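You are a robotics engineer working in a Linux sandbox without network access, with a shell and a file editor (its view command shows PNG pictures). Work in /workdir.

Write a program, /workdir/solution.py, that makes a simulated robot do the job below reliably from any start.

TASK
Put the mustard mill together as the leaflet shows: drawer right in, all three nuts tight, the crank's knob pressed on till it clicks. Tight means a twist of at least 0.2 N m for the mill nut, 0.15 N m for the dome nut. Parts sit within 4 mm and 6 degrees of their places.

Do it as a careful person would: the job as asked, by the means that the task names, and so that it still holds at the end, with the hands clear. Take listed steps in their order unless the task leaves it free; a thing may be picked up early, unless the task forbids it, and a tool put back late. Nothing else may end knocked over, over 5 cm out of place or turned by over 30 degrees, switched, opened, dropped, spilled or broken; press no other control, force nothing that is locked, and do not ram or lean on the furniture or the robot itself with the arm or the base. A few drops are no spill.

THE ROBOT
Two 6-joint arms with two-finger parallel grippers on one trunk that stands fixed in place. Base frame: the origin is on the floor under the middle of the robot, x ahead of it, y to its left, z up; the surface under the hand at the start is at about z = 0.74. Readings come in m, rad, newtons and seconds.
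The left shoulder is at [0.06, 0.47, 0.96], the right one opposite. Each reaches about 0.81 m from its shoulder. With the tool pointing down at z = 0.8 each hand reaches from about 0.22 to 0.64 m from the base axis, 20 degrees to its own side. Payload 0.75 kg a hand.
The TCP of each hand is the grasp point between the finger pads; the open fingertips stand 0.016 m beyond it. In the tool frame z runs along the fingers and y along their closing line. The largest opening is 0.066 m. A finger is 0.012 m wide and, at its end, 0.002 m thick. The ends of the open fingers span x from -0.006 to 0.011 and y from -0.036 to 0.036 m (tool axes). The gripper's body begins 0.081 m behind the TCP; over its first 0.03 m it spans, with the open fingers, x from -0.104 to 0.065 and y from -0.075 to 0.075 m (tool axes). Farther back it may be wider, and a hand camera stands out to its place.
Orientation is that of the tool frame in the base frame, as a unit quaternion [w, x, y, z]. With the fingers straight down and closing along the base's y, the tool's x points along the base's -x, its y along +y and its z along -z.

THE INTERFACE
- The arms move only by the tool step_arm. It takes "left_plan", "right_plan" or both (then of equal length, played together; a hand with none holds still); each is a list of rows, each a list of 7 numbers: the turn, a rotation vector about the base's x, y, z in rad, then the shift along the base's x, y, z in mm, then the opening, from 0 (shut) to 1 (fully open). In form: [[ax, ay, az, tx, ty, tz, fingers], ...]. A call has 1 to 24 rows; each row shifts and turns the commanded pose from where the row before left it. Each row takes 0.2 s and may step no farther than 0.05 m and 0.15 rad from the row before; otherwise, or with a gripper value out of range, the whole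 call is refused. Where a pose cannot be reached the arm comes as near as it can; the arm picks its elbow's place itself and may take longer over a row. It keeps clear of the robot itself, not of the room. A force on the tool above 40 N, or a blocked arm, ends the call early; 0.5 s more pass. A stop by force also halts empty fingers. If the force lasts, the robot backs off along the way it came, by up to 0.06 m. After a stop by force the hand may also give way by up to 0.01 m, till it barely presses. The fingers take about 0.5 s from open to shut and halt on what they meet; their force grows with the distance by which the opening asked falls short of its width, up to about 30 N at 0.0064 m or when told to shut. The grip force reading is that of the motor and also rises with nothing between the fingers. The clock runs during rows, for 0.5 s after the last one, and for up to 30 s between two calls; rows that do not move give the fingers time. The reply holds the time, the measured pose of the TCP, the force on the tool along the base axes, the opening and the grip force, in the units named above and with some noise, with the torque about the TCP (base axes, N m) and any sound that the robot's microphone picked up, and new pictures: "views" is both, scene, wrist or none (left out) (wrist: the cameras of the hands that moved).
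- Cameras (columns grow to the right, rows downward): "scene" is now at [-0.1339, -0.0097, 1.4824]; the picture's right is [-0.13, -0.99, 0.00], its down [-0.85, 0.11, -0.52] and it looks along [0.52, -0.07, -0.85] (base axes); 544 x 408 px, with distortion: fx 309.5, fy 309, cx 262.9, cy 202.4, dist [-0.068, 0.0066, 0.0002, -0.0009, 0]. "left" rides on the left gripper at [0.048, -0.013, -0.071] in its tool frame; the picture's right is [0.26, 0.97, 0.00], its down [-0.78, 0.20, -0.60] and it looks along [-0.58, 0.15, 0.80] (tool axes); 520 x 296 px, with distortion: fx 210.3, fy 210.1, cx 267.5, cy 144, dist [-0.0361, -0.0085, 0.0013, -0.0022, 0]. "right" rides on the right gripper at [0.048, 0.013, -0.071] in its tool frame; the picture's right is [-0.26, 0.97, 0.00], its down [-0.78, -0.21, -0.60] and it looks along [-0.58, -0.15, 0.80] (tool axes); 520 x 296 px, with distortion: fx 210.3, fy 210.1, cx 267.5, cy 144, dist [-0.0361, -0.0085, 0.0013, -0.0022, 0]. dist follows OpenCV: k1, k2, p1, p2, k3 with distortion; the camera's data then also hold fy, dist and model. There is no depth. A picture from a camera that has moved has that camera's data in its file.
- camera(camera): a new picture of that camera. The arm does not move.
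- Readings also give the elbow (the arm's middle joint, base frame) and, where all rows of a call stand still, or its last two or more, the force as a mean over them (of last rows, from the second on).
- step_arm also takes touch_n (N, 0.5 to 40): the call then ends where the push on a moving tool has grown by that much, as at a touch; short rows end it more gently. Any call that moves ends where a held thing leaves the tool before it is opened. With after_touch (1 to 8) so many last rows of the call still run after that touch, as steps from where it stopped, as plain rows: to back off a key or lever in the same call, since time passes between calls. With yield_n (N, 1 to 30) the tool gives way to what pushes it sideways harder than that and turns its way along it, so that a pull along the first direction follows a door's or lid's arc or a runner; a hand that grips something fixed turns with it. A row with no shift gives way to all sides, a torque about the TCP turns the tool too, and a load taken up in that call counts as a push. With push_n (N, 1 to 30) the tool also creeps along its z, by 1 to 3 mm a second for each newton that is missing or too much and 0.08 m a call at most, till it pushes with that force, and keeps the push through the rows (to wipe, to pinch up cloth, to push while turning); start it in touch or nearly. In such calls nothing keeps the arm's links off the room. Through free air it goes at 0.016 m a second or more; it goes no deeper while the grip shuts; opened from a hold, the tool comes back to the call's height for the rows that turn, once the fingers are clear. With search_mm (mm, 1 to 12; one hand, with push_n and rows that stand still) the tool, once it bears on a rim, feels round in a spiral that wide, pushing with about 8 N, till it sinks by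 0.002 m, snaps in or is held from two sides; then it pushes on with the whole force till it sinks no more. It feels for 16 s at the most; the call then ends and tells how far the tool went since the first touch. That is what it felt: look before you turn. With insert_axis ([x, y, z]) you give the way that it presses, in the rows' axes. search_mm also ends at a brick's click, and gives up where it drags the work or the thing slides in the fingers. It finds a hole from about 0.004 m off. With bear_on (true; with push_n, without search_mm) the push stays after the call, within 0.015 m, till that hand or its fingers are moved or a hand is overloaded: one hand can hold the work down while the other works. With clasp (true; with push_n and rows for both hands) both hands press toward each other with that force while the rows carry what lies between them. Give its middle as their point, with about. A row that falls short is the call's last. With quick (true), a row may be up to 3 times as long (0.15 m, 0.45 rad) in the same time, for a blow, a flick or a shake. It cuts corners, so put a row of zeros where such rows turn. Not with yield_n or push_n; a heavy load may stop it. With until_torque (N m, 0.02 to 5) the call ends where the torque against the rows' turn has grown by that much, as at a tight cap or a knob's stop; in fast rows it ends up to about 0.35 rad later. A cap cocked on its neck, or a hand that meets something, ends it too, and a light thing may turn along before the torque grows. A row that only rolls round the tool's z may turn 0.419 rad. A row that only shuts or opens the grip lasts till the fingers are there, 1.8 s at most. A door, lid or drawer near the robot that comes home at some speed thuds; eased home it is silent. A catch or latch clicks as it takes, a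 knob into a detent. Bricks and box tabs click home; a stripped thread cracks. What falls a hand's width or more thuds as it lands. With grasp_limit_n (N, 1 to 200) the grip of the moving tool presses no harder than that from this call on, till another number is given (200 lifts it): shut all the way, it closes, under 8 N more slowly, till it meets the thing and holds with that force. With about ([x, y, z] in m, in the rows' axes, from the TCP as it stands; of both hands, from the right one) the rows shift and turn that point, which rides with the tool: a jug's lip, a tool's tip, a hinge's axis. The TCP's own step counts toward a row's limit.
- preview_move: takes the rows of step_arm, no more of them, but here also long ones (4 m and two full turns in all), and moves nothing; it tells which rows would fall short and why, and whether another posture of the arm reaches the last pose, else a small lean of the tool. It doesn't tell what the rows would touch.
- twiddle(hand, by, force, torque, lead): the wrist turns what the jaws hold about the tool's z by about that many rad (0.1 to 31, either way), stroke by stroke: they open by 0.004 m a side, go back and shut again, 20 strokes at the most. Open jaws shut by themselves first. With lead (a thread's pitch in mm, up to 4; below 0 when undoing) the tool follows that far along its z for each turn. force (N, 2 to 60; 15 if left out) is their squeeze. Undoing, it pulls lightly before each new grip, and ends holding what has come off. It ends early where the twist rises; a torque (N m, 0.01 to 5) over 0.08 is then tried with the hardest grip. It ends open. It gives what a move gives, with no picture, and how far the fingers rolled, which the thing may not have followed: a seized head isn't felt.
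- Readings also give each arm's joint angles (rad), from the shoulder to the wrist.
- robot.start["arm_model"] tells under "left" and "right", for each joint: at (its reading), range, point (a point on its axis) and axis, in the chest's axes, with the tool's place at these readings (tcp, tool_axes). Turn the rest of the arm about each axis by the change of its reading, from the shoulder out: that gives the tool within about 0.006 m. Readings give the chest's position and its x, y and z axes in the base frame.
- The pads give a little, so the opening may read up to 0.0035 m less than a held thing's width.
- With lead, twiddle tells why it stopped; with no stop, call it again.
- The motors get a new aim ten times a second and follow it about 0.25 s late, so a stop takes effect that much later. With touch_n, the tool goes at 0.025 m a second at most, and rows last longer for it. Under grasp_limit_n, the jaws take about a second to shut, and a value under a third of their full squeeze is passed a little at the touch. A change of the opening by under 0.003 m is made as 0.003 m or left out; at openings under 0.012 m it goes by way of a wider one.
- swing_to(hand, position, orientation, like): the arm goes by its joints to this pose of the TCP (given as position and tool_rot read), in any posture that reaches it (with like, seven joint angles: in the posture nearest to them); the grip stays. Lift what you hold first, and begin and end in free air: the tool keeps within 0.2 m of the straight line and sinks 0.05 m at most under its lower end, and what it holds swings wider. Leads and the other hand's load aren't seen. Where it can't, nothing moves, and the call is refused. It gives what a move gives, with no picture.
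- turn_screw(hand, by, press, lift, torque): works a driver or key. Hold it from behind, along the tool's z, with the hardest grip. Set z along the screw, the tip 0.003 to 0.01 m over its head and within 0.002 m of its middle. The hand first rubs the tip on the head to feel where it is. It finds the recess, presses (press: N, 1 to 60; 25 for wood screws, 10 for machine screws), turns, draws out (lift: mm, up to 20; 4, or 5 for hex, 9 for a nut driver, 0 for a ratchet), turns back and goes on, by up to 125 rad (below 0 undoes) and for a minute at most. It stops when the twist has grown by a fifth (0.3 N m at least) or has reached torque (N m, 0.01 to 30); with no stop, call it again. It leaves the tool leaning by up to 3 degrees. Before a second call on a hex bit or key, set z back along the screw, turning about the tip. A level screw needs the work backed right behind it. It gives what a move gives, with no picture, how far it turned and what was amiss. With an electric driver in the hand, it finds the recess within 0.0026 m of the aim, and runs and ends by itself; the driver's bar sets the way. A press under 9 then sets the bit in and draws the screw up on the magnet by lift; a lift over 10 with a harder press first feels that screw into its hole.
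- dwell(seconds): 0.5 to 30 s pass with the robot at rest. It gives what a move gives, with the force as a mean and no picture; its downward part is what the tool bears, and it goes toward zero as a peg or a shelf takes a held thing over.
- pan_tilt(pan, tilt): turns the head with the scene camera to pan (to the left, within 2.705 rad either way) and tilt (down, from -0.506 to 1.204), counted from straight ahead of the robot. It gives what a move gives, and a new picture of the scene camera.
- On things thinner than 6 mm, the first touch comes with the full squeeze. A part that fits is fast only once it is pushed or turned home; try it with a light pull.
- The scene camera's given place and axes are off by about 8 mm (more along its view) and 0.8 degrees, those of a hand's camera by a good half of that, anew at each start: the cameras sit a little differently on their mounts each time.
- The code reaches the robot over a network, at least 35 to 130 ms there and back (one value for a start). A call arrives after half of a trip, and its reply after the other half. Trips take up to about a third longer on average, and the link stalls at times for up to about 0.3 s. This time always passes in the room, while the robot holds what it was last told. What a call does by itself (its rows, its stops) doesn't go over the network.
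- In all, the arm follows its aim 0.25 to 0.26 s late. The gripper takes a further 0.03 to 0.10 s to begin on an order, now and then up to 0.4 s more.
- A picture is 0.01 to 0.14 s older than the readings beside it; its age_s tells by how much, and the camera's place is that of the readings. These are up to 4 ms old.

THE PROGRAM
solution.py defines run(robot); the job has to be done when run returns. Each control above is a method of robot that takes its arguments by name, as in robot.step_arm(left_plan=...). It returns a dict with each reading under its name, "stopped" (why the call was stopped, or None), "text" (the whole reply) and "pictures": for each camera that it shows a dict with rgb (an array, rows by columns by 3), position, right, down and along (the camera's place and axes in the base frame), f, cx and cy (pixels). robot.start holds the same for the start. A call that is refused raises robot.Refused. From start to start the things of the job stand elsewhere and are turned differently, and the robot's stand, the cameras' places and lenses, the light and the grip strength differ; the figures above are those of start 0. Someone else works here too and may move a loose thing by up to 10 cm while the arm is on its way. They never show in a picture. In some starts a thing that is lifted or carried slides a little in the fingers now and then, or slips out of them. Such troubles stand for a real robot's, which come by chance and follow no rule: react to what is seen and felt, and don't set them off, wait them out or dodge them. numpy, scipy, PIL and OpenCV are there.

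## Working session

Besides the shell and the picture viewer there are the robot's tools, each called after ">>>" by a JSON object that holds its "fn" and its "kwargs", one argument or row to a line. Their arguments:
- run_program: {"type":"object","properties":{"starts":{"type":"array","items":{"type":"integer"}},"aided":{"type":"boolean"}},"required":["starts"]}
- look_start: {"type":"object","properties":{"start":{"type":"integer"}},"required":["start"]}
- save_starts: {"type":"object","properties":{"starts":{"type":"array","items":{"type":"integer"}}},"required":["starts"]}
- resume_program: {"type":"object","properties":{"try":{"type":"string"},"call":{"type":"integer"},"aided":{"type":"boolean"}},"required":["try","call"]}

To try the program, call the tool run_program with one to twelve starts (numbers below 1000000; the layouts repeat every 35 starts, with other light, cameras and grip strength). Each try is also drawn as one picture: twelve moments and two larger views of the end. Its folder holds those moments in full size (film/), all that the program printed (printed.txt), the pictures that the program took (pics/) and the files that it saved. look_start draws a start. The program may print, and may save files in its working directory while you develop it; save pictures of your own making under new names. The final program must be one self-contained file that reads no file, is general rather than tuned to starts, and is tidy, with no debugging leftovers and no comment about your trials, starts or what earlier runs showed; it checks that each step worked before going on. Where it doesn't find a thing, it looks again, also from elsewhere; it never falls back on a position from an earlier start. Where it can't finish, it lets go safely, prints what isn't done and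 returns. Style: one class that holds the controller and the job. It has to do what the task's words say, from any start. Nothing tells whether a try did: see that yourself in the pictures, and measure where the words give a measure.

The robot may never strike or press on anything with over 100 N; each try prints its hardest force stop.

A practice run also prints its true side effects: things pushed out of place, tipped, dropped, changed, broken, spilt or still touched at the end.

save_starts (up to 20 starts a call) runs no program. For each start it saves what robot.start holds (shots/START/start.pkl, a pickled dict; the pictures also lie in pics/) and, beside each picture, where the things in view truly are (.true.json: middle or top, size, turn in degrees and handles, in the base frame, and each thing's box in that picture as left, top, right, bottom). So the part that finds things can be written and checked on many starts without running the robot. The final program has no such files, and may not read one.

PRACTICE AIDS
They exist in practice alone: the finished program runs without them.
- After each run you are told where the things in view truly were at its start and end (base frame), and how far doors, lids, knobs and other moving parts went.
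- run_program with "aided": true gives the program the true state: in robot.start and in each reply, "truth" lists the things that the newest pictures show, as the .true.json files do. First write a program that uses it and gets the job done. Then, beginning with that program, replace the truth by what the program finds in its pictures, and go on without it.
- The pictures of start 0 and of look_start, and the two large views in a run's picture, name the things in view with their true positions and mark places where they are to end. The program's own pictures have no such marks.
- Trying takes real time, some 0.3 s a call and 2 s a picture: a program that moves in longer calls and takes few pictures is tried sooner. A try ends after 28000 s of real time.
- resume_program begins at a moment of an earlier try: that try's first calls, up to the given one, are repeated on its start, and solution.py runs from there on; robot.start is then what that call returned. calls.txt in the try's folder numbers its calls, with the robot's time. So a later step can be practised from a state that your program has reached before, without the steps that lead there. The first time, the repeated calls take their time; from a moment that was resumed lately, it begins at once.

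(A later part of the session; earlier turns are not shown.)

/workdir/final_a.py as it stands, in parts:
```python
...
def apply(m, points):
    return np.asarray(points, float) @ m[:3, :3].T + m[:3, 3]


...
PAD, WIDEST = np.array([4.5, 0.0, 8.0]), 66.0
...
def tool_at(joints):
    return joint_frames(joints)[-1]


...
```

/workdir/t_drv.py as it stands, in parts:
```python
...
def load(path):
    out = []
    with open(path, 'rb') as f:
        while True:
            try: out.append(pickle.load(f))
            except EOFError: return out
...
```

```bash
cd /workdir && cat t_dd.py; python3 t_dd.py 049_start71 1024 1045 | cut -c1-220; sed -n '/^\[1024/,/^\[1050/p' runs/049_start71/log.txt | sed 's/  */ /g; s/\[ /[/g' | cut -c1-200
```

```text
import sys,pickle
exec(open('/workdir/solution.py').read().replace("open('log.txt', 'w')","open('/dev/null','w')").replace("open(LOG.name.replace('log.txt', 'drives.pkl'), 'wb')","None"))
run,a,b=sys.argv[1],int(sys.argv[2]),int(sys.argv[3])
f=open(f'runs/{run}/drives.pkl','rb')
while True:
    try: d=pickle.load(f)
    except EOFError: break
    if a<=d['call']<=b:
        w,q=tool_at(d['wanted']),tool_at(d['q'])
        print(d['call'],d['hand'][0],'rows',d['rows'],'miss',apply(q,PAD)-apply(w,PAD),'rot',np.degrees(vector_of(q[:3,:3]@w[:3,:3].T)),'F',np.array(d['F']),'q',np.round(d['q'],2).tolist())
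1024 l rows 5 miss [ 0.54225999 -0.63766318 -1.2762482 ] rot [-0.5185786   0.27849787  0.26731647] F [ 4.5 -5.5 -9.2] q [-0.82, 0.57, 1.86, 0.96, 0.79, -2.08]
1026 l rows 23 miss [ 0.71207718 -0.70897429 -3.534456  ] rot [0.04152103 0.73427016 0.5664947 ] F [-9.3  9.5 -1. ] q [-0.8, 1.06, 0.3, 0.08, 1.16, -0.16]
1028 r rows 26 miss [ 0.26386661 -0.54778041 -0.2977883 ] rot [-6.10909421e-02  3.67424163e-01 -1.00900793e-05] F [-9.7 -4.4  1. ] q [0.32, 0.37, 1.61, 1.25, 0.88, -1.67]
1032 l rows 3 miss [  1.16666097   0.27381918 -19.26745742] rot [0.91949496 0.88784589 0.05599114] F [ 15.8 -15.3  -1.4] q [-0.81, 1.06, 0.38, 0.1, 1.09, -0.16]
1034 l rows 5 miss [-0.46598114 -0.29077567 16.94659044] rot [-0.65615288 -0.80836581 -0.48576436] F [ 15.3 -16.4  -0.2] q [-0.8, 1.02, 0.37, 0.07, 1.11, -0.19]
1035 l rows 6 miss [0.27311968 0.20738978 0.04090652] rot [-0.20096784 -0.07704641  0.11834431] F [-7.5  6.8  0.2] q [-0.8, 1.03, 0.41, 0.07, 1.08, -0.2]
1036 l rows 5 miss [ 1.2237611  -0.15418408 -2.63604693] rot [-0.1640124  -0.2805638   0.08818222] F [ 11.6 -11.6   2.7] q [-0.8, 1.04, 0.41, 0.07, 1.07, -0.2]
1038 l rows 3 miss [ 1.27888048 -0.34089744 18.23941527] rot [-1.3477979  -0.89458438  0.5019378 ] F [-6.8  7.9 -4.1] q [-0.8, 1.02, 0.38, 0.09, 1.1, -0.17]
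1040 l rows 6 miss [ 0.6913341   1.85370179 -1.90065782] rot [0.00846236 0.13907199 0.19061292] F [-12.9  14.8  -2.3] q [-0.82, 1.04, 0.42, 0.16, 1.08, -0.2]
1041 l rows 3 miss [1.91522656 0.68199159 3.29015504] rot [-0.02814398 -0.23135208  0.59352701] F [-11.8  13.6  -1.1] q [-0.82, 1.07, 0.34, 0.17, 1.12, -0.2]
1042 l rows 6 miss [ 0.6786772  -0.83859341  5.38524727] rot [-0.53688453 -0.36737257  0.07360915] F [0.5 0.6 4.1] q [-0.82, 1.06, 0.39, 0.16, 1.09, -0.2]
[1024 1725s] at [-111.8 252.5 27.7] miss [0.5 -0.8 -1.3] tilt 1.6 yaw -149.8 F [4.5 -5.5 -9.2]
[1025 1725s] look l crank 0.86/158 3.6mm 6.3d
[1028 1737s] post True right az 75 lean 60 back 170
[1029 1737s] JUMP crank 0.44
[1029 1737s] look r right 0.89/109 0.1mm 0.1d; mill 0.58/108 0.9mm 0.1d; crank 0.75/86 6.7mm 7.1d
[1030 1737s] look l crank 0.82/151 3.4mm 2.6d; mill 0.68/107 0.8mm 0.2d; board 0.96/13 0.7mm 0.4d
[1031 1737s] look l crank 0.83/152 0.2mm 0.3d; mill 0.67/105 0.2mm 0.1d; board 0.98/13 0.2mm 0.1d
[1032 1739s] at [1.2 0.2 161.1] miss [1.2 0.2 -19.1] tilt 6.6 yaw 139.6 F [15.8 -15.3 -1.4]
[1033 1739s] JUMP crank 0.64
[1033 1739s] look r right 0.89/106 0.1mm 0.1d; mill 0.59/89 0.5mm 0.1d; crank 0.74/88 2.2mm 3.8d
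[1034 1741s] at [0. -0.5 193.9] miss [0. -0.5 16.7] tilt 10.2 yaw 139.2 F [15.3 -16.4 -0.2]
[1035 1743s] at [0.4 0.1 174.6] miss [0.4 0.1 -0.1] tilt 9.1 yaw 139.9 F [-7.5 6.8 0.2]
[1036 1744s] at [1.4 -0.2 163.4] miss [1.4 -0.2 -2.8] tilt 8.7 yaw 139.9 F [11.6 -11.6 2.7]
[1036 1744s] PASSED crank 19 calls 6
[1037 1744s] look l crank 0.72/152 1.6mm 2.6d; mill 0.69/219 1.5mm 0.5d; board 0.96/13 0.3mm 0.2d
[1038 1746s] at [1.6 -0.5 186.8] miss [1.6 -0.5 18.1] tilt 9.5 yaw 140.2 F [-6.8 7.9 -4.1]
[1039 1746s] JUMP crank 0.69
[1039 1746s] look r right 0.90/109 0.1mm 0.1d; mill 0.58/107 0.4mm 0.1d; crank 0.80/89 2.4mm 4.0d
[1040 1748s] at [0.7 1.8 163.9] miss [0.7 1.8 -1.8] tilt 9.6 yaw 139.1 F [-12.9 14.8 -2.3]
[1041 1749s] at [2. 0.6 166.4] miss [2. 0.6 3.2] tilt 9.7 yaw 139.5 F [-11.8 13.6 -1.1]
[1042 1751s] at [0.8 -0.9 160. ] miss [0.8 -0.9 5.3] tilt 9.7 yaw 139.1 F [0.5 0.6 4.1]
[1044 1759s] REPLY {'stopped': 'stopped in row 15 (left hand): the held thing left the tool; the commanded pose is now the measured one', 'stopped in row 15 (left hand)': 'the held thing left the tool
[1044 1759s] TROUBLE the left arm stopped in row 15 (left hand): the held thing left the tool; the commanded pose is now the measured one ['put_on:1906', 'move:2056', 'move:1535', 'place:1511', 'pass_
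[1056 1785s] look l left 0.86/152 0.1mm 0.1d; mill 0.61/511 1.4mm 0.4d; board 0.95/37 0.7mm 0.3d
[1059 1796s] look r right 0.89/151 0.1mm 0.1d; mill 0.53/597 2.4mm 0.3d; board 0.90/31 0.7mm 0.3d
[1061 1800s] look r right 0.91/151 0.1mm 0.1d; mill 0.59/436 1.6mm 0.2d; board 0.76/20 0.5mm 0.1d
[1063 1806s] look l left 0.95/152 0.0mm 0.0d; mill 0.61/391 0.8mm 0.3d; board 0.89/28 0.8mm 0.3d
[1065 1810s] look l left 0.90/152 0.1mm 0.1d; mill 0.63/631 2.5mm 0.6d; board 0.96/24 0.4mm 0.3d
[1068 1818s] look l left 0.96/152 0.2mm 0.0d; mill 0.54/609 0.6mm 0.2d; board 0.87/15 0.4mm 0.1d
[1070 1824s] look r right 0.93/151 0.1mm 0.1d; mill 0.55/529 3.5mm 0.5d; board 0.83/39 0.9mm 0.2d
[1072 1828s] look l left 0.96/152 0.2mm 0.1d; mill 0.62/475 0.8mm 0.1d; board 0.95/36 1.0mm 0.2d
[1075 1836s] look r right 0.89/151 0.1mm 0.1d; mill 0.55/665 3.6mm 0.6d; board 0.80/27 0.8mm 0.5d
[1077 1842s] look r right 0.86/149 0.1mm 0.1d; mill 0.65/305 2.5mm 0.2d; board 0.75/28 0.8mm 0.2d
[1079 1847s] look r right 0.81/151 0.1mm 0.1d; mill 0.54/616 2.9mm 0.2d; board 0.84/22 0.8mm 0.2d
[1079 1847s] FINDS crank 0.00 [-19 28 20] t14 y112 || true [-27. 19. 146.] yaw 145.0 tilt 51 
[1079 1847s] FINDS crank 0.00 [-19 28 20] t14 y112 || true [-27. 19. 146.] yaw 145.0 tilt 51 
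[1082 1862s] look l left 0.95/152 0.1mm 0.1d; mill 0.61/647 1.2mm 0.3d; board 0.97/33 0.5mm 0.2d
[1085 1873s] look r right 0.92/151 0.1mm 0.0d; mill 0.55/547 1.7mm 0.6d; board 0.83/17 0.5mm 0.2d
[1087 1879s] look l left 0.94/152 0.0mm 0.1d; mill 0.62/500 0.7mm 0.3d; board 0.93/25 0.4mm 0.2d
[1089 1884s] look r right 0.91/151 0.1mm 0.1d; mill 0.56/718 1.8mm 0.4d; board 0.88/31 0.4mm 0.2d
[1091 1888s] look r right 0.90/151 0.1mm 0.1d; mill 0.57/596 1.9mm 0.4d; board 0.74/18 0.6mm 0.3d
[1094 1896s] look r right 0.91/151 0.1mm 0.1d; mill 0.47/616 1.0mm 0.6d; board 0.94/24 0.5mm 0.3d
[1096 1902s] look l left 0.94/139 0.1mm 0.0d; mill 0.66/320 1.0mm 0.2d; board 0.91/28 0.7mm 0.3d
[1098 1907s] look r right 0.89/151 0.1mm 0.1d; mill 0.66/348 1.7mm 0.2d; board 0.75/30 0.9mm 0.2d
[1100 1910s] look r right 0.78/151 0.4mm 0.2d; mill 0.61/357 2.3mm 0.5d; board 0.96/27 0.4mm 0.2d
[1102 1914s] look l left 0.86/152 0.3mm 0.1d; mill 0.66/443 3.2mm 0.4d; board 0.97/32 0.2mm 0.2d
[1104 1918s] look r right 0.78/151 0.4mm 0.2d; mill 0.53/607 3.0mm 0.4d; board 0.96/30 0.4mm 0.1d
[1106 1922s] look l left 0.96/152 0.2mm 0.1d; mill 0.65/456 0.8mm 0.2d; board 0.96/35 0.7mm 0.2d
[1106 1922s] FINDS crank 0.00 [-18 25 20] t29 y107 || true [-27. 19. 146.] yaw 145.0 tilt 51 
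[1106 1922s] FINDS crank 0.00 [-18 25 20] t29 y107 || true [-27. 19. 146.] yaw 145.0 tilt 51 
[1108 1930s] look r right 0.88/151 0.1mm 0.1d; mill 0.56/431 2.4mm 0.4d; board 0.86/45 1.3mm 0.2d
[1110 1933s] look l left 0.94/152 0.1mm 0.1d; mill 0.63/474 0.6mm 0.2d; board 0.96/34 0.5mm 0.1d
[1112 1936s] look r right 0.88/151 0.0mm 0.1d; mill 0.56/468 1.9mm 0.5d; board 0.85/33 0.7mm 0.3d
[1114 1941s] look l left 0.89/152 0.1mm 0.1d; mill 0.64/486 1.1mm 0.2d; board 0.93/41 0.8mm 0.2d
[1116 1946s] look l left 0.92/152 0.1mm 0.1d; mill 0.66/299 0.8mm 0.1d; board 0.91/52 0.8mm 0.3d
[1118 1949s] look r right 0.93/151 0.1mm 0.1d; mill 0.56/298 3.3mm 0.4d; board 0.91/47 2.2mm 0.3d
[1120 1953s] look l left 0.96/149 0.1mm 0.0d; mill 0.62/479 1.2mm 0.1d; board 0.94/23 0.2mm 0.1d
[1122 1959s] look r right 0.89/151 0.1mm 0.1d; mill 0.55/541 2.4mm 0.5d; board 0.89/41 1.1mm 0.3d
[1125 1969s] look r right 0.93/151 0.1mm 0.1d; mill 0.54/622 0.8mm 0.4d; board 0.89/19 0.4mm 0.3d
[1127 1972s] look r right 0.84/151 0.0mm 0.1d; mill 0.54/620 1.4mm 0.3d; board 0.94/28 0.6mm 0.3d
[1129 1976s] look r right 0.83/151 0.1mm 0.1d; mill 0.60/267 1.6mm 0.3d; board 0.85/14 0.8mm 0.2d
[1131 1980s] look l left 0.91/152 0.1mm 0.1d; mill 0.64/123 1.3mm 0.3d; board 0.96/47 0.7mm 0.3d
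[1133 1984s] look r right 0.94/151 0.2mm 0.1d; mill 0.57/577 2.4mm 0.4d; board 0.85/36 0.9mm 0.1d
[1135 1989s] look l left 0.93/147 0.0mm 0.0d; mill 0.70/324 0.9mm 0.2d; board 0.91/29 0.6mm 0.2d
[1137 1992s] look r right 0.89/151 0.1mm 0.1d; mill 0.56/508 2.8mm 0.2d; board 0.81/45 1.6mm 0.4d
[1139 1997s] look r right 0.94/151 0.1mm 0.2d; mill 0.64/341 3.3mm 0.4d; board 0.81/38 1.0mm 0.2d
[1139 1997s] FINDS crank 0.00 [-18 27 20] t25 y110 || true [-27. 19. 146.] yaw 145.0 tilt 51 
[1139 1997s] FINDS crank 0.00 [-18 27 20] t25 y110 || true [-27. 19. 146.] yaw 145.0 tilt 51 
[1141 2007s] look l left 0.95/152 0.1mm 0.1d; mill 0.63/582 1.0mm 0.3d; board 0.96/35 0.5mm 0.2d
[1143 2010s] look r right 0.88/151 0.1mm 0.2d; mill 0.56/364 1.6mm 0.2d; board 0.84/44 1.8mm 0.2d
[1145 2014s] look r right 0.82/151 0.1mm 0.1d; mill 0.56/577 0.6mm 0.4d; board 0.92/32 0.5mm 0.3d
[1147 2018s] look l left 0.91/152 0.1mm 0.1d; mill 0.66/275 1.5mm 0.2d; board 0.93/47 1.1mm 0.2d
[1149 2022s] look r right 0.91/151 0.1mm 0.1d; mill 0.52/574 2.3mm 0.3d; board 0.84/47 1.3mm 0.2d
[1151 2025s] look l left 0.95/152 0.0mm 0.1d; mill 0.63/378 0.6mm 0.2d; board 0.97/33 0.5mm 0.2d
[1153 2028s] look r right 0.92/151 0.1mm 0.1d; mill 0.56/699 0.9mm 0.2d; board 0.90/32 0.4mm 0.2d
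[1156 2037s] look l left 0.96/152 0.1mm 0.0d; mill 0.60/655 1.0mm 0.2d; board 0.95/21 0.1mm 0.1d
[1158 2041s] look l left 0.92/152 0.1mm 0.1d; mill 0.62/374 0.7mm 0.1d; board 0.95/44 0.5mm 0.2d
[1160 2046s] look r right 0.92/151 0.2mm 0.1d; mill 0.57/298 4.3mm 0.5d; board 0.94/50 1.9mm 0.2d
[1163 2055s] look l left 0.89/152 0.1mm 0.1d; mill 0.62/283 1.6mm 0.4d; board 0.91/17 0.6mm 0.2d
[1166 2062s] look r right 0.94/151 0.2mm 0.0d; mill 0.54/615 2.0mm 0.3d; board 0.83/47 1.3mm 0.2d
[1168 2068s] look r right 0.91/151 0.1mm 0.1d; mill 0.63/343 2.1mm 0.4d; board 0.75/30 0.9mm 0.2d
[1170 2072s] look l left 0.94/152 0.1mm 0.1d; mill 0.70/263 2.0mm 0.3d; board 0.95/54 1.0mm 0.3d
[1172 2077s] look l left 0.91/152 0.1mm 0.1d; mill 0.64/505 0.9mm 0.2d; board 0.86/44 1.1mm 0.3d
[1174 2082s] look r right 0.90/151 0.1mm 0.1d; mill 0.56/483 2.7mm 0.2d; board 0.74/38 2.1mm 0.4d
[1174 2082s] FINDS crank 0.00 [-18 27 20] t24 y108 || true [-27. 19. 146.] yaw 145.0 tilt 51 
[1174 2082s] FINDS crank 0.00 [-18 27 20] t24 y108 || true [-27. 19. 146.] yaw 145.0 tilt 51 
[1176 2091s] look r right 0.88/151 0.2mm 0.1d; mill 0.54/451 3.4mm 0.6d; board 0.82/37 1.1mm 0.3d
[1178 2095s] look r right 0.93/151 0.1mm 0.1d; mill 0.57/481 1.1mm 0.1d; board 0.91/34 0.9mm 0.0d
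[1180 2098s] look l left 0.95/152 0.2mm 0.1d; mill 0.63/583 0.6mm 0.2d; board 0.98/46 0.2mm 0.1d
[1182 2102s] look l left 0.95/152 0.0mm 0.1d; mill 0.61/377 0.3mm 0.2d; board 0.89/42 0.7mm 0.3d
[1184 2105s] look r right 0.92/151 0.1mm 0.0d; mill 0.53/375 1.3mm 0.1d; board 0.92/41 1.4mm 0.1d
[1186 2109s] look r right 0.85/151 0.2mm 0.1d; mill 0.58/496 1.3mm 0.7d; board 0.91/32 0.7mm 0.3d
[1188 2113s] look l left 0.91/152 0.1mm 0.1d; mill 0.68/278 0.9mm 0.1d; board 0.95/50 1.0mm 0.2d
[1190 2117s] look l left 0.92/141 0.1mm 0.0d; mill 0.63/485 1.0mm 0.1d; board 0.91/20 0.4mm 0.2d
[1193 2125s] look l left 0.91/152 0.1mm 0.1d; mill 0.60/628 1.5mm 0.4d; board 0.94/29 0.3mm 0.1d
[1195 2128s] look l left 0.90/152 0.1mm 0.1d; mill 0.64/456 1.3mm 0.3d; board 0.96/37 0.2mm 0.2d
[1197 2133s] look r right 0.92/151 0.2mm 0.1d; mill 0.55/286 2.2mm 0.3d; board 0.92/34 1.6mm 0.1d
[1199 2138s] look l left 0.95/152 0.1mm 0.1d; mill 0.70/280 1.1mm 0.1d; board 0.94/51 0.9mm 0.3d
[1201 2142s] look r right 0.89/151 0.1mm 0.1d; mill 0.56/520 3.4mm 0.2d; board 0.83/46 1.4mm 0.3d
[1203 2145s] look l left 0.85/152 0.0mm 0.1d; mill 0.69/191 0.4mm 0.2d; board! 0.99/12 0.1mm 0.1d
[1206 2155s] look r right 0.93/151 0.2mm 0.1d; mill! 0.43/617 1.0mm 0.7d; board 0.98/22 0.8mm 0.2d
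[1211 2168s] look l left 0.95/152 0.1mm 0.0d; mill 0.65/549 0.9mm 0.0d; board 0.90/54 0.9mm 0.2d
[1211 2168s] FINDS crank 0.00 [-18 27 22] t22 y110 || true [-27. 19. 146.] yaw 145.0 tilt 51 
[1211 2168s] FINDS crank 0.00 [-18 27 22] t22 y110 || true [-27. 19. 146.] yaw 145.0 tilt 51 
[1211 2168s] TROUBLE the crank cannot be found ['put_on:1896', 'find_parts:2041', 'find_parts:1859']
[1219 2188s] look l left 0.92/152 0.0mm 0.1d; mill 0.62/522 1.3mm 0.2d; board 0.95/35 0.4mm 0.3d
[1221 2194s] look r right 0.91/151 0.1mm 0.1d; mill 0.57/474 1.1mm 0.3d; board 0.79/24 0.4mm 0.1d
[1224 2203s] look r right 0.84/151 0.1mm 0.1d; mill 0.53/653 0.9mm 0.2d; board 0.94/30 0.3mm 0.2d
[1228 2216s] look l left 0.89/152 0.1mm 0.1d; mill 0.65/556 3.0mm 0.6d; board 0.96/28 0.2mm 0.2d
[1230 2219s] look l left 0.95/152 0.1mm 0.0d; mill 0.59/560 1.5mm 0.2d; board 0.78/15 0.5mm 0.3d
[1232 2223s] look l left 0.93/152 0.1mm 0.0d; mill 0.63/354 0.7mm 0.2d; board 0.90/30 0.5mm 0.3d
[1234 2228s] look r right 0.93/151 0.1mm 0.1d; mill 0.53/563 2.4mm 0.5d; board 0.81/39 0.9mm 0.2d
[1236 2234s] look r right 0.88/151 0.2mm 0.1d; mill 0.55/495 1.6mm 0.4d; board 0.96/29 0.2mm 0.2d
[1238 2240s] look r right 0.93/151 0.1mm 0.1d; mill 0.53/650 1.9mm 0.4d; board 0.79/24 0.5mm 0.4d
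[1242 2250s] look l left 0.90/152 0.1mm 0.1d; mill 0.63/261 1.2mm 0.8d; board! 0.92/10 0.3mm 0.1d
[1244 2256s] look r right 0.92/151 0.1mm 0.1d; mill 0.58/561 2.8mm 0.3d; board 0.84/56 1.2mm 0.3d
[1246 2261s] look r right 0.87/151 0.0mm 0.1d; mill 0.64/322 1.3mm 0.1d; board 0.72/27 0.8mm 0.1d
[1246 2261s] FINDS crank 0.00 [-21 31 22] t19 y111 || true [-27. 19. 146.] yaw 145.0 tilt 51 
[1246 2261s] FINDS crank 0.00 [-21 31 22] t19 y111 || true [-27. 19. 146.] yaw 145.0 tilt 51 
[1248 2268s] look l left 0.88/152 0.1mm 0.1d; mill 0.61/495 0.8mm 0.2d; board 0.96/39 0.4mm 0.3d
[1251 2278s] look r right 0.84/151 0.1mm 0.1d; mill 0.54/738 1.0mm 0.2d; board 0.92/27 0.3mm 0.1d
[1253 2283s] look r right 0.92/151 0.1mm 0.1d; mill 0.56/471 0.9mm 0.4d; board 0.85/24 0.5mm 0.2d
[1255 2289s] look l left 0.92/152 0.1mm 0.1d; mill 0.63/405 0.5mm 0.2d; board 0.93/26 0.5mm 0.3d
[1258 2297s] look l left 0.96/152 0.2mm 0.0d; mill 0.57/619 1.0mm 0.4d; board 0.88/16 0.3mm 0.1d
[1263 2311s] look r right 0.89/151 0.1mm 0.1d; mill 0.60/559 2.5mm 0.3d; board 0.86/24 0.6mm 0.3d
[1267 2324s] look l left 0.90/152 0.0mm 0.0d; mill 0.62/270 0.7mm 0.3d; board 0.94/13 0.4mm 0.1d
[1269 2329s] look r right 0.92/151 0.1mm 0.1d; mill 0.51/579 1.9mm 0.3d; board 0.85/44 1.1mm 0.2d
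[1271 2334s] look r right 0.91/151 0.0mm 0.1d; mill 0.64/323 1.4mm 0.2d; board 0.80/28 0.7mm 0.1d
[1273 2339s] look r right 0.93/145 0.1mm 0.1d; mill 0.55/647 2.0mm 0.4d; board 0.79/27 0.6mm 0.4d
[1273 2339s] FINDS crank 0.00 [-19 28 21] t25 y110 || true [-27. 19. 146.] yaw 145.0 tilt 51 
[1273 2339s] FINDS crank 0.00 [-19 28 21] t25 y110 || true [-27. 19. 146.] yaw 145.0 tilt 51 
[1275 2347s] look r right 0.91/151 0.1mm 0.1d; mill 0.52/546 1.4mm 0.4d; board 0.84/39 0.9mm 0.2d
[1277 2351s] look l left 0.92/152 0.1mm 0.1d; mill 0.64/375 1.1mm 0.1d; board 0.95/44 0.9mm 0.2d
< truncated lines 155-299 >
.../151 0.1mm 0.1d; mill 0.53/454 2.0mm 0.5d; board 0.94/30 0.2mm 0.1d
[1581 3101s] look r right 0.90/151 0.1mm 0.1d; mill 0.67/316 1.5mm 0.1d; board 0.78/28 0.8mm 0.2d
[1581 3101s] FINDS crank 0.00 [-20 30 20] t16 y110 || true [-27. 19. 146.] yaw 145.0 tilt 51 
[1581 3101s] FINDS crank 0.00 [-20 30 20] t16 y110 || true [-27. 19. 146.] yaw 145.0 tilt 51 
[1583 3108s] look l left 0.86/152 0.3mm 0.1d; mill 0.61/457 1.1mm 0.1d; board 0.95/40 0.3mm 0.4d
[1585 3111s] look r right 0.89/151 0.1mm 0.1d; mill 0.56/497 1.0mm 0.2d; board 0.82/23 0.6mm 0.2d
[1588 3120s] look r right 0.87/151 0.0mm 0.1d; mill 0.54/684 1.2mm 0.4d; board 0.84/20 0.3mm 0.2d
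[1590 3126s] look l left 0.92/144 0.0mm 0.1d; mill 0.62/419 0.5mm 0.1d; board 0.93/27 0.3mm 0.2d
[1594 3135s] look l left 0.96/152 0.1mm 0.0d; mill 0.58/635 1.1mm 0.4d; board 0.87/18 0.3mm 0.1d
[1596 3139s] look l left 0.92/152 0.1mm 0.1d; mill 0.63/583 1.3mm 0.3d; board 0.94/31 0.3mm 0.1d
[1598 3143s] look l left 0.88/152 0.0mm 0.1d; mill 0.63/292 1.2mm 0.3d; board 0.94/15 0.4mm 0.1d
[1600 3149s] look r right 0.79/144 0.1mm 0.0d; mill 0.55/586 1.8mm 0.3d; board 0.89/25 0.5mm 0.2d
[1602 3153s] look r right 0.93/151 0.0mm 0.1d; mill 0.63/329 1.6mm 0.3d; board 0.79/29 0.7mm 0.2d
[1604 3157s] look r right 0.76/151 0.5mm 0.1d; mill 0.63/226 1.6mm 0.2d; board 0.98/30 0.2mm 0.1d
[1604 3157s] FINDS crank 0.00 [-19 27 21] t27 y124 || true [-27. 19. 146.] yaw 145.0 tilt 51 
[1604 3157s] FINDS crank 0.00 [-19 27 21] t27 y124 || true [-27. 19. 146.] yaw 145.0 tilt 51 
[1606 3165s] look r right 0.90/151 0.1mm 0.0d; mill 0.55/530 0.9mm 0.3d; board 0.86/42 0.9mm 0.2d
[1608 3169s] look l left 0.95/152 0.1mm 0.0d; mill 0.63/607 1.3mm 0.1d; board 0.97/36 0.4mm 0.2d
[1610 3172s] look l left 0.94/152 0.1mm 0.0d; mill 0.64/383 0.3mm 0.0d; board 0.96/38 0.9mm 0.1d
[1612 3176s] look r right 0.92/151 0.2mm 0.0d; mill 0.54/363 1.4mm 0.2d; board 0.92/41 1.4mm 0.1d
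[1614 3179s] look r right 0.90/151 0.0mm 0.1d; mill 0.55/362 0.6mm 0.3d; board 0.92/32 0.4mm 0.0d
[1616 3183s] look l left 0.93/152 0.1mm 0.1d; mill 0.66/236 1.3mm 0.2d; board 0.94/33 0.9mm 0.4d
[1618 3186s] look r right 0.93/151 0.1mm 0.0d; mill 0.54/627 1.5mm 0.2d; board 0.89/42 0.9mm 0.2d
[1621 3196s] look r right 0.92/151 0.1mm 0.0d; mill 0.56/590 1.1mm 0.4d; board 0.87/17 0.4mm 0.4d
[1623 3201s] look l left 0.93/152 0.1mm 0.0d; mill 0.63/527 1.1mm 0.2d; board 0.89/45 0.9mm 0.2d
[1626 3210s] look l left 0.96/152 0.1mm 0.0d; mill 0.57/624 0.8mm 0.3d; board 0.87/18 0.3mm 0.1d
[1628 3216s] look r right 0.94/151 0.1mm 0.1d; mill 0.55/291 2.0mm 0.2d; board 0.89/51 1.8mm 0.2d
[1632 3226s] look r right 0.81/151 0.1mm 0.1d; mill 0.59/252 1.4mm 0.1d; board 0.89/13 0.6mm 0.2d
[1635 3237s] look l left 0.88/152 0.1mm 0.1d; mill 0.61/280 1.0mm 0.2d; board 0.95/14 0.4mm 0.1d
[1637 3242s] look l left 0.93/152 0.1mm 0.1d; mill 0.73/262 2.5mm 0.2d; board 0.93/46 1.2mm 0.2d
[1639 3248s] look r right 0.90/151 0.1mm 0.1d; mill 0.58/543 2.5mm 0.2d; board 0.81/54 1.4mm 0.3d
[1641 3253s] look r right 0.95/151 0.1mm 0.2d; mill 0.63/335 1.6mm 0.3d; board 0.79/37 1.0mm 0.2d
[1641 3253s] FINDS crank 0.00 [-19 28 19] t21 y106 || true [-27. 19. 146.] yaw 145.0 tilt 51 
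[1641 3253s] FINDS crank 0.00 [-19 28 19] t21 y106 || true [-27. 19. 146.] yaw 145.0 tilt 51 
[1643 3263s] look r right 0.86/151 0.1mm 0.1d; mill 0.53/487 1.6mm 0.3d; board 0.81/44 1.2mm 0.2d
[1645 3266s] look l left 0.93/152 0.0mm 0.0d; mill 0.64/351 1.2mm 0.2d; board 0.95/43 0.5mm 0.3d
[1647 3270s] look r right 0.90/151 0.1mm 0.1d; mill 0.55/306 2.4mm 0.4d; board 0.94/51 1.6mm 0.2d
[1649 3275s] look l left 0.94/152 0.1mm 0.0d; mill 0.62/538 1.1mm 0.2d; board 0.97/45 0.3mm 0.1d
[1651 3279s] look r right 0.80/151 0.1mm 0.0d; mill 0.54/594 0.8mm 0.4d; board 0.90/31 0.6mm 0.3d
[1653 3282s] look l left 0.90/152 0.1mm 0.0d; mill 0.62/510 0.4mm 0.1d; board 0.98/33 0.4mm 0.2d
[1655 3287s] look r right 0.92/151 0.0mm 0.1d; mill 0.54/299 1.0mm 0.2d; board 0.93/40 1.6mm 0.3d
[1658 3296s] look r right 0.83/151 0.1mm 0.1d; mill 0.53/603 1.6mm 0.0d; board 0.95/30 0.3mm 0.1d
[1660 3302s] look l left 0.95/152 0.1mm 0.1d; mill 0.71/257 1.0mm 0.2d; board 0.95/52 0.7mm 0.2d
[1663 3311s] look l left 0.86/152 0.1mm 0.1d; mill 0.68/519 1.6mm 0.1d; board 0.94/28 0.2mm 0.1d
[1665 3315s] look l left 0.93/152 0.1mm 0.0d; mill 0.64/463 1.4mm 0.2d; board 0.87/33 0.9mm 0.3d
[1667 3320s] look r right 0.93/151 0.1mm 0.1d; mill 0.58/492 1.3mm 0.2d; board 0.89/35 1.0mm 0.1d
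[1669 3325s] look l left 0.92/143 0.1mm 0.0d; mill 0.66/318 1.1mm 0.2d; board 0.93/28 0.5mm 0.2d
[1671 3329s] look r right 0.90/151 0.1mm 0.1d; mill 0.63/353 1.7mm 0.3d; board 0.76/29 0.9mm 0.2d
[1673 3334s] look r right 0.94/151 0.2mm 0.0d; mill 0.56/607 1.0mm 0.1d; board 0.85/46 1.4mm 0.2d
[1677 3346s] look l left 0.93/152 0.1mm 0.0d; mill 0.54/591 1.0mm 0.4d; board 0.96/23 0.1mm 0.2d
[1677 3346s] FINDS crank 0.00 [-20 31 26] t14 y108 || true [-27. 19. 146.] yaw 145.0 tilt 51 
[1677 3346s] FINDS crank 0.00 [-20 31 26] t14 y108 || true [-27. 19. 146.] yaw 145.0 tilt 51 
[1679 3356s] look r right 0.90/151 0.1mm 0.1d; mill 0.56/428 0.8mm 0.3d; board 0.88/48 1.1mm 0.2d
[1681 3359s] look l left 0.95/152 0.1mm 0.0d; mill 0.61/587 1.0mm 0.1d; board 0.96/36 0.5mm 0.2d
[1683 3363s] look r right 0.90/151 0.1mm 0.1d; mill 0.53/477 1.2mm 0.2d; board 0.90/32 0.7mm 0.0d
[1685 3367s] look l left 0.91/152 0.0mm 0.1d; mill 0.68/275 0.6mm 0.1d; board 0.95/47 1.1mm 0.2d
[1687 3370s] look r right 0.91/151 0.1mm 0.1d; mill 0.56/697 1.0mm 0.2d; board 0.91/33 0.4mm 0.2d
[1689 3374s] look l left 0.95/152 0.0mm 0.1d; mill 0.64/373 0.5mm 0.2d; board 0.96/33 0.6mm 0.3d
[1692 3383s] look l left 0.96/152 0.1mm 0.0d; mill 0.59/664 1.5mm 0.4d; board 0.93/21 0.2mm 0.1d
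[1694 3388s] look r right 0.92/151 0.2mm 0.1d; mill 0.54/300 2.6mm 0.3d; board 0.93/48 1.8mm 0.2d
[1696 3393s] look l left 0.91/152 0.1mm 0.1d; mill 0.61/467 0.6mm 0.2d; board 0.94/43 0.6mm 0.2d
[1699 3402s] look r right 0.85/151 0.1mm 0.1d; mill 0.56/297 1.7mm 0.2d; board 0.84/15 0.7mm 0.2d
[1702 3413s] look l left 0.90/152 0.1mm 0.1d; mill 0.64/281 1.6mm 0.2d; board 0.92/17 0.6mm 0.2d
[1704 3419s] look r right 0.90/151 0.1mm 0.0d; mill 0.57/500 2.0mm 0.1d; board 0.83/46 1.5mm 0.3d
[1706 3423s] look l left 0.91/152 0.1mm 0.1d; mill 0.64/377 1.1mm 0.2d; board 0.96/44 0.6mm 0.2d
[1708 3428s] look r right 0.94/151 0.1mm 0.1d; mill 0.64/346 2.1mm 0.2d; board 0.81/39 0.9mm 0.2d
[1710 3433s] look l left 0.95/152 0.1mm 0.1d; mill 0.68/258 1.3mm 0.2d; board 0.95/55 0.8mm 0.3d
[1712 3438s] look r right 0.93/151 0.2mm 0.1d; mill 0.60/536 2.3mm 0.2d; board 0.79/52 1.9mm 0.5d
[1712 3438s] FINDS crank 0.00 [-18 27 21] t25 y109 || true [-27. 19. 146.] yaw 145.0 tilt 51 
[1712 3438s] FINDS crank 0.00 [-18 27 21] t25 y109 || true [-27. 19. 146.] yaw 145.0 tilt 51 
[1712 3438s] TROUBLE the crank cannot be found ['put_on:1896', 'find_parts:2041', 'find_parts:1859']
[1721 3464s] look l left 0.95/152 0.1mm 0.1d; mill 0.62/674 1.4mm 0.3d; board 0.97/33 0.4mm 0.2d
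[1724 3476s] look r right 0.90/151 0.1mm 0.1d; mill 0.57/548 1.1mm 0.4d; board 0.82/17 0.5mm 0.2d
[1726 3482s] look l left 0.96/152 0.0mm 0.1d; mill 0.58/506 0.8mm 0.2d; board 0.91/24 0.6mm 0.3d
[1728 3487s] look r right 0.86/151 0.1mm 0.1d; mill 0.54/741 0.9mm 0.1d; board 0.92/28 0.4mm 0.2d
[1730 3490s] look r right 0.88/151 0.1mm 0.1d; mill 0.58/624 1.5mm 0.4d; board 0.85/25 0.5mm 0.4d
[1732 3494s] look l left 0.95/152 0.1mm 0.0d; mill 0.68/308 1.2mm 0.2d; board 0.93/27 0.5mm 0.3d
[1734 3498s] look r right 0.92/151 0.1mm 0.1d; mill 0.62/342 1.4mm 0.3d; board 0.76/29 0.9mm 0.2d
[1736 3502s] look r right 0.79/151 0.5mm 0.2d; mill 0.54/621 2.2mm 0.4d; board 0.97/29 0.1mm 0.1d
[1738 3507s] look l left 0.93/152 0.1mm 0.0d; mill 0.62/544 0.8mm 0.2d; board 0.97/44 0.4mm 0.2d
[1742 3517s] look l left 0.94/152 0.1mm 0.0d; mill 0.53/600 0.7mm 0.5d; board 0.95/22 0.5mm 0.4d
[1745 3525s] look r right 0.78/144 0.4mm 0.1d; mill 0.58/310 1.3mm 0.2d; board 0.97/29 0.3mm 0.2d
[1747 3529s] look l left 0.94/152 0.1mm 0.1d; mill 0.63/448 0.6mm 0.0d; board 0.94/34 0.7mm 0.2d
[1747 3529s] FINDS crank 0.00 [-18 27 20] t23 y109 || true [-27. 19. 146.] yaw 145.0 tilt 51 
[1747 3529s] FINDS crank 0.00 [-18 27 20] t23 y109 || true [-27. 19. 146.] yaw 145.0 tilt 51 
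[1749 3537s] look l left 0.90/152 0.1mm 0.0d; mill 0.61/722 0.9mm 0.2d; board 0.97/29 0.3mm 0.2d
[1753 3549s] look r right 0.88/151 0.1mm 0.1d; mill 0.54/722 1.1mm 0.3d; board 0.92/31 0.3mm 0.2d
[1756 3560s] look l left 0.93/152 0.1mm 0.1d; mill 0.58/576 2.4mm 0.7d; board 0.61/30 0.7mm 0.5d
[1758 3566s] look r right 0.85/151 0.1mm 0.0d; mill 0.58/528 1.9mm 0.4d; board 0.81/19 0.5mm 0.2d
[1761 3576s] look r right 0.89/151 0.1mm 0.1d; mill 0.59/576 1.6mm 0.4d; board 0.77/19 0.6mm 0.3d
[1763 3580s] look r right 0.93/151 0.1mm 0.1d; mill 0.47/639 0.6mm 0.7d; board 0.93/23 0.4mm 0.3d
[1765 3585s] look l left 0.92/139 0.1mm 0.0d; mill 0.70/312 0.9mm 0.1d; board 0.92/28 0.5mm 0.2d
[1767 3591s] look r right 0.92/151 0.1mm 0.1d; mill 0.65/327 1.4mm 0.2d; board 0.81/28 0.7mm 0.1d
[1769 3595s] look l left 0.93/152 0.1mm 0.0d; mill 0.64/568 0.5mm 0.3d; board 0.97/45 0.3mm 0.2d
[1771 3599s] look r right 0.80/151 0.4mm 0.2d; mill 0.55/548 1.8mm 0.2d; board 0.96/30 0.4mm 0.1d
[1773 3603s] look l left 0.95/152 0.1mm 0.1d; mill 0.64/463 0.1mm 0.2d; board 0.95/34 0.5mm 0.2d
[1775 3606s] look r right 0.78/144 0.4mm 0.1d; mill 0.62/267 0.8mm 0.2d; board 0.97/29 0.3mm 0.2d
[1775 3606s] FINDS crank 0.00 [-19 27 21] t11 y115 || true [-27. 19. 146.] yaw 145.0 tilt 51 
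[1775 3606s] FINDS crank 0.00 [-19 27 21] t11 y115 || true [-27. 19. 146.] yaw 145.0 tilt 51 
[1777 3614s] look r right 0.93/151 0.2mm 0.1d; mill 0.56/454 0.9mm 0.2d; board 0.86/38 1.2mm 0.2d
[1779 3618s] look l left 0.94/152 0.1mm 0.1d; mill 0.61/582 0.5mm 0.2d; board 0.98/44 0.4mm 0.2d
[1781 3620s] look r right 0.93/151 0.1mm 0.1d; mill 0.54/581 0.4mm 0.4d; board 0.88/34 0.7mm 0.2d
[1783 3625s] look l left 0.95/152 0.1mm 0.1d; mill 0.63/351 0.9mm 0.2d; board 0.90/42 0.8mm 0.4d
[1785 3630s] look r right 0.83/151 0.2mm 0.1d; mill 0.56/550 1.3mm 0.3d; board 0.93/36 0.6mm 0.3d
[1787 3634s] look l left 0.93/152 0.1mm 0.0d; mill 0.68/335 1.2mm 0.2d; board 0.92/52 1.6mm 0.2d
[1789 3639s] look r right 0.88/151 0.1mm 0.1d; mill 0.54/276 1.7mm 0.2d; board 0.90/55 2.2mm 0.2d
[1791 3643s] look l left 0.93/149 0.1mm 0.1d; mill 0.64/475 1.4mm 0.6d; board 0.64/20 0.2mm 0.1d
[1793 3646s] look l left 0.94/152 0.1mm 0.1d; mill 0.62/474 1.1mm 0.2d; board 0.95/34 0.6mm 0.2d
[1796 3656s] look r right 0.82/151 0.1mm 0.1d; mill 0.52/662 0.7mm 0.2d; board 0.93/27 0.6mm 0.3d
[1798 3660s] look r right 0.95/151 0.2mm 0.0d; mill 0.57/569 1.4mm 0.1d; board 0.85/55 1.4mm 0.3d
[1800 3664s] look r right 0.89/151 0.1mm 0.0d; mill 0.54/548 0.8mm 0.7d; board 0.78/12 0.4mm 0.4d
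[1802 3668s] look r right 0.87/151 0.1mm 0.1d; mill 0.56/239 0.3mm 0.2d; board! 0.95/11 0.3mm 0.1d
[1804 3671s] look r right 0.91/151 0.1mm 0.1d; mill 0.56/331 1.4mm 0.4d; board 0.93/32 0.5mm 0.1d
[1806 3676s] look l left 0.95/152 0.1mm 0.1d; mill 0.71/278 1.5mm 0.2d; board 0.94/52 0.8mm 0.3d
[1808 3680s] look l left 0.89/152 0.1mm 0.0d; mill 0.70/208 0.9mm 0.4d; board! 0.98/9 0.2mm 0.1d
[1808 3680s] FINDS crank 0.00 [-19 30 21] t18 y109 || true [-27. 19. 146.] yaw 145.0 tilt 51 
[1808 3680s] FINDS crank 0.00 [-19 30 21] t18 y109 || true [-27. 19. 146.] yaw 145.0 tilt 51 
[1810 3689s] look l left 0.95/152 0.1mm 0.0d; mill 0.65/448 0.8mm 0.3d; board 0.95/38 0.8mm 0.3d
[1812 3692s] look r right 0.87/151 0.1mm 0.1d; mill 0.58/370 2.2mm 0.2d; board 0.86/42 1.5mm 0.2d
[1814 3694s] look l left 0.95/152 0.1mm 0.0d; mill 0.62/594 0.5mm 0.2d; board 0.96/35 0.4mm 0.2d
[1816 3700s] look r right 0.87/151 0.1mm 0.1d; mill 0.54/549 1.1mm 0.2d; board 0.89/40 1.0mm 0.3d
[1818 3704s] look r right 0.88/151 0.0mm 0.1d; mill 0.58/397 0.7mm 0.1d; board 0.91/32 0.5mm 0.1d
[1820 3709s] look l left 0.92/152 0.1mm 0.1d; mill 0.66/299 0.7mm 0.1d; board 0.92/56 0.7mm 0.3d
[1823 3716s] look r right 0.90/151 0.1mm 0.0d; mill 0.55/612 1.0mm 0.4d; board 0.85/16 0.4mm 0.4d
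[1825 3721s] look r right 0.93/151 0.1mm 0.1d; mill 0.55/302 2.6mm 0.3d; board 0.93/50 1.8mm 0.2d
[1828 3728s] look l left 0.92/152 0.1mm 0.1d; mill 0.62/473 1.2mm 0.2d; board 0.95/39 0.7mm 0.2d
[1831 3737s] look l left 0.95/152 0.1mm 0.0d; mill 0.56/621 0.9mm 0.3d; board 0.90/18 0.2mm 0.1d
[1836 3751s] look r right 0.84/151 0.1mm 0.1d; mill 0.53/645 1.3mm 0.4d; board 0.94/28 0.4mm 0.3d
[1840 3764s] look l left 0.86/152 0.1mm 0.1d; mill 0.63/280 1.1mm 0.2d; board 0.96/13 0.3mm 0.1d
[1843 3775s] look r right 0.79/151 0.2mm 0.1d; mill 0.60/256 1.4mm 0.2d; board 0.87/14 0.7mm 0.2d
[1845 3780s] look l left 0.93/152 0.1mm 0.1d; mill 0.57/484 0.7mm 0.2d; board 0.94/35 0.4mm 0.3d
[1847 3785s] look r right 0.91/151 0.1mm 0.1d; mill 0.55/467 1.1mm 0.2d; board 0.90/43 1.2mm 0.3d
[1849 3789s] look l left 0.88/152 0.2mm 0.1d; mill 0.66/272 0.8mm 0.1d; board 0.94/48 0.9mm 0.2d
[1849 3789s] FINDS crank 0.00 [-21 31 27] t20 y111 || true [-27. 19. 146.] yaw 145.0 tilt 51 
[1849 3789s] FINDS crank 0.00 [-21 31 27] t20 y111 || true [-27. 19. 146.] yaw 145.0 tilt 51 
[1851 3797s] look r right 0.89/151 0.1mm 0.0d; mill 0.55/443 0.6mm 0.3d; board 0.88/43 0.9mm 0.2d
[1853 3801s] look l left 0.95/152 0.1mm 0.1d; mill 0.64/455 0.8mm 0.1d; board 0.94/35 0.7mm 0.2d
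[1855 3804s] look r right 0.88/151 0.1mm 0.1d; mill 0.57/476 2.0mm 0.4d; board 0.85/32 0.7mm 0.3d
[1857 3809s] look l left 0.90/152 0.1mm 0.0d; mill 0.60/430 1.0mm 0.2d; board 0.94/40 0.6mm 0.2d
[1859 3812s] look r right 0.91/151 0.1mm 0.1d; mill 0.58/313 1.1mm 0.1d; board 0.92/51 1.8mm 0.2d
[1861 3817s] look l left 0.94/152 0.2mm 0.1d; mill 0.62/291 1.5mm 0.2d; board 0.92/50 0.6mm 0.3d
[1864 3826s] look l left 0.93/152 0.1mm 0.1d; mill 0.58/634 1.0mm 0.3d; board 0.90/19 0.2mm 0.1d
[1866 3832s] look r right 0.88/151 0.2mm 0.1d; mill 0.56/588 1.4mm 0.2d; board 0.86/41 1.0mm 0.3d
[1870 3843s] look r right 0.92/151 0.1mm 0.1d; mill 0.55/618 0.9mm 0.4d; board 0.85/16 0.4mm 0.4d
[1872 3847s] look r right 0.86/151 0.1mm 0.1d; mill 0.53/624 0.9mm 0.3d; board 0.94/27 0.5mm 0.3d
[1876 3860s] look l left 0.88/152 0.1mm 0.1d; mill 0.65/277 1.2mm 0.3d; board 0.97/13 0.3mm 0.1d
[1878 3865s] look r right 0.94/151 0.2mm 0.1d; mill 0.56/595 1.0mm 0.3d; board 0.88/36 0.7mm 0.2d
[1881 3874s] look r right 0.80/151 0.1mm 0.1d; mill 0.55/275 1.7mm 0.3d; board 0.85/14 0.7mm 0.2d
[1883 3879s] look l left 0.84/152 0.1mm 0.1d; mill 0.66/259 0.4mm 0.0d; board 0.94/44 0.8mm 0.2d
[1885 3884s] look r right 0.82/151 0.1mm 0.1d; mill 0.57/264 3.1mm 0.3d; board 0.91/48 1.2mm 0.2d
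[1887 3888s] look l left 0.93/148 0.1mm 0.1d; mill 0.67/276 0.9mm 0.1d; board 0.93/28 0.7mm 0.4d
[1887 3888s] FINDS crank 0.00 [-19 26 21] t12 y114 || true [-27. 19. 146.] yaw 145.0 tilt 51 
[1887 3888s] FINDS crank 0.00 [-19 26 21] t12 y114 || true [-27. 19. 146.] yaw 145.0 tilt 51 
[1887 3888s] TROUBLE the crank cannot be found ['put_on:1896', 'find_parts:2041', 'find_parts:1859']
```

```bash
cd /workdir && cat > t_elbow.py <<'EOF'
import sys,pickle,glob
exec(open('/workdir/final_a.py').read())
np.set_printoptions(precision=1,suppress=True,linewidth=200)
rows=[]
for run in sorted(glob.glob('runs/04[89]_start*')):
    f=open(f'{run}/drives.pkl','rb')
    while True:
        try: d=pickle.load(f)
        except EOFError: break
        if not d['free']: continue
        w,q=tool_at(d['wanted']),tool_at(d['q'])
        rows.append((min(d['wanted'][2],d['q0'][2]),np.linalg.norm(apply(q,PAD)-apply(w,PAD)),d['rows'],run[5:],d['call'],d['wanted'][2],d['q0'][2],d['q'][2]))
a=np.array([r[:3] for r in rows])
for lo,hi in ((0,.36),(.36,.42),(.42,.48),(.48,.55),(.55,.62),(.62,.7),(.7,.8),(.8,1),(1,1.4),(1.4,4)):
    m=(a[:,0]>=lo)&(a[:,0]<hi)
    if m.any(): print(lo,hi,m.sum(),np.percentile(a[m,1],[50,90,99,100]))
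for r in rows:
    if r[1]>8: print(r[3],r[4],'rows',r[2],'miss %.1f'%r[1],'elbow wanted %.2f from %.2f got %.2f'%r[5:])
EOF
OMP_NUM_THREADS=1 python3 t_elbow.py | head -50
```

```text
0 0.36 1 [19.3 19.3 19.3 19.3]
0.36 0.42 7 [ 3.7 13.  16.6 17. ]
0.42 0.48 19 [1.5 2.4 4.8 5.3]
0.48 0.55 135 [ 1.8  4.3 10.  15.7]
0.55 0.62 522 [1.4 3.  5.8 7.3]
0.62 0.7 768 [ 1.2  2.6  6.3 16.9]
0.7 0.8 560 [1.2 2.5 5.1 8.2]
0.8 1 963 [ 1.5  2.8  6.2 14.7]
1 1.4 2203 [ 1.4  2.7  4.3 11.7]
1.4 4 2066 [ 1.3  2.6  3.9 13. ]
048_start96 39 rows 20 miss 14.7 elbow wanted 0.98 from 0.91 got 0.99
048_start96 41 rows 20 miss 11.1 elbow wanted 0.89 from 0.99 got 0.87
049_start101 880 rows 14 miss 12.7 elbow wanted 0.83 from 1.83 got 0.76
049_start46 1281 rows 5 miss 14.5 elbow wanted 1.11 from 0.93 got 1.09
049_start47 806 rows 1 miss 8.2 elbow wanted 0.63 from 0.63 got 0.60
049_start47 1217 rows 14 miss 12.6 elbow wanted 2.07 from 2.07 got 2.05
049_start48 1014 rows 16 miss 16.9 elbow wanted 0.63 from 1.28 got 0.47
049_start48 1043 rows 14 miss 13.0 elbow wanted 1.58 from 1.95 got 1.57
049_start50 954 rows 1 miss 8.9 elbow wanted 0.51 from 0.51 got 0.49
049_start71 1032 rows 3 miss 19.3 elbow wanted 0.39 from 0.28 got 0.38
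049_start71 1034 rows 5 miss 17.0 elbow wanted 0.39 from 0.38 got 0.37
049_start72 933 rows 2 miss 8.2 elbow wanted 0.79 from 0.80 got 0.78
049_start72 1224 rows 41 miss 11.7 elbow wanted 2.34 from 1.30 got 2.34
049_start79 399 rows 1 miss 9.1 elbow wanted 0.64 from 0.64 got 0.66
049_start86 1094 rows 14 miss 13.9 elbow wanted 0.88 from 0.94 got 0.80
049_start96 39 rows 20 miss 13.9 elbow wanted 0.98 from 0.91 got 0.99
049_start96 41 rows 20 miss 9.9 elbow wanted 0.89 from 0.99 got 0.87
049_start96 512 rows 2 miss 10.6 elbow wanted 0.52 from 0.52 got 0.48
049_start96 570 rows 1 miss 15.7 elbow wanted 0.49 from 0.49 got 0.40
049_start96 571 rows 3 miss 10.3 elbow wanted 0.51 from 0.40 got 0.54
```

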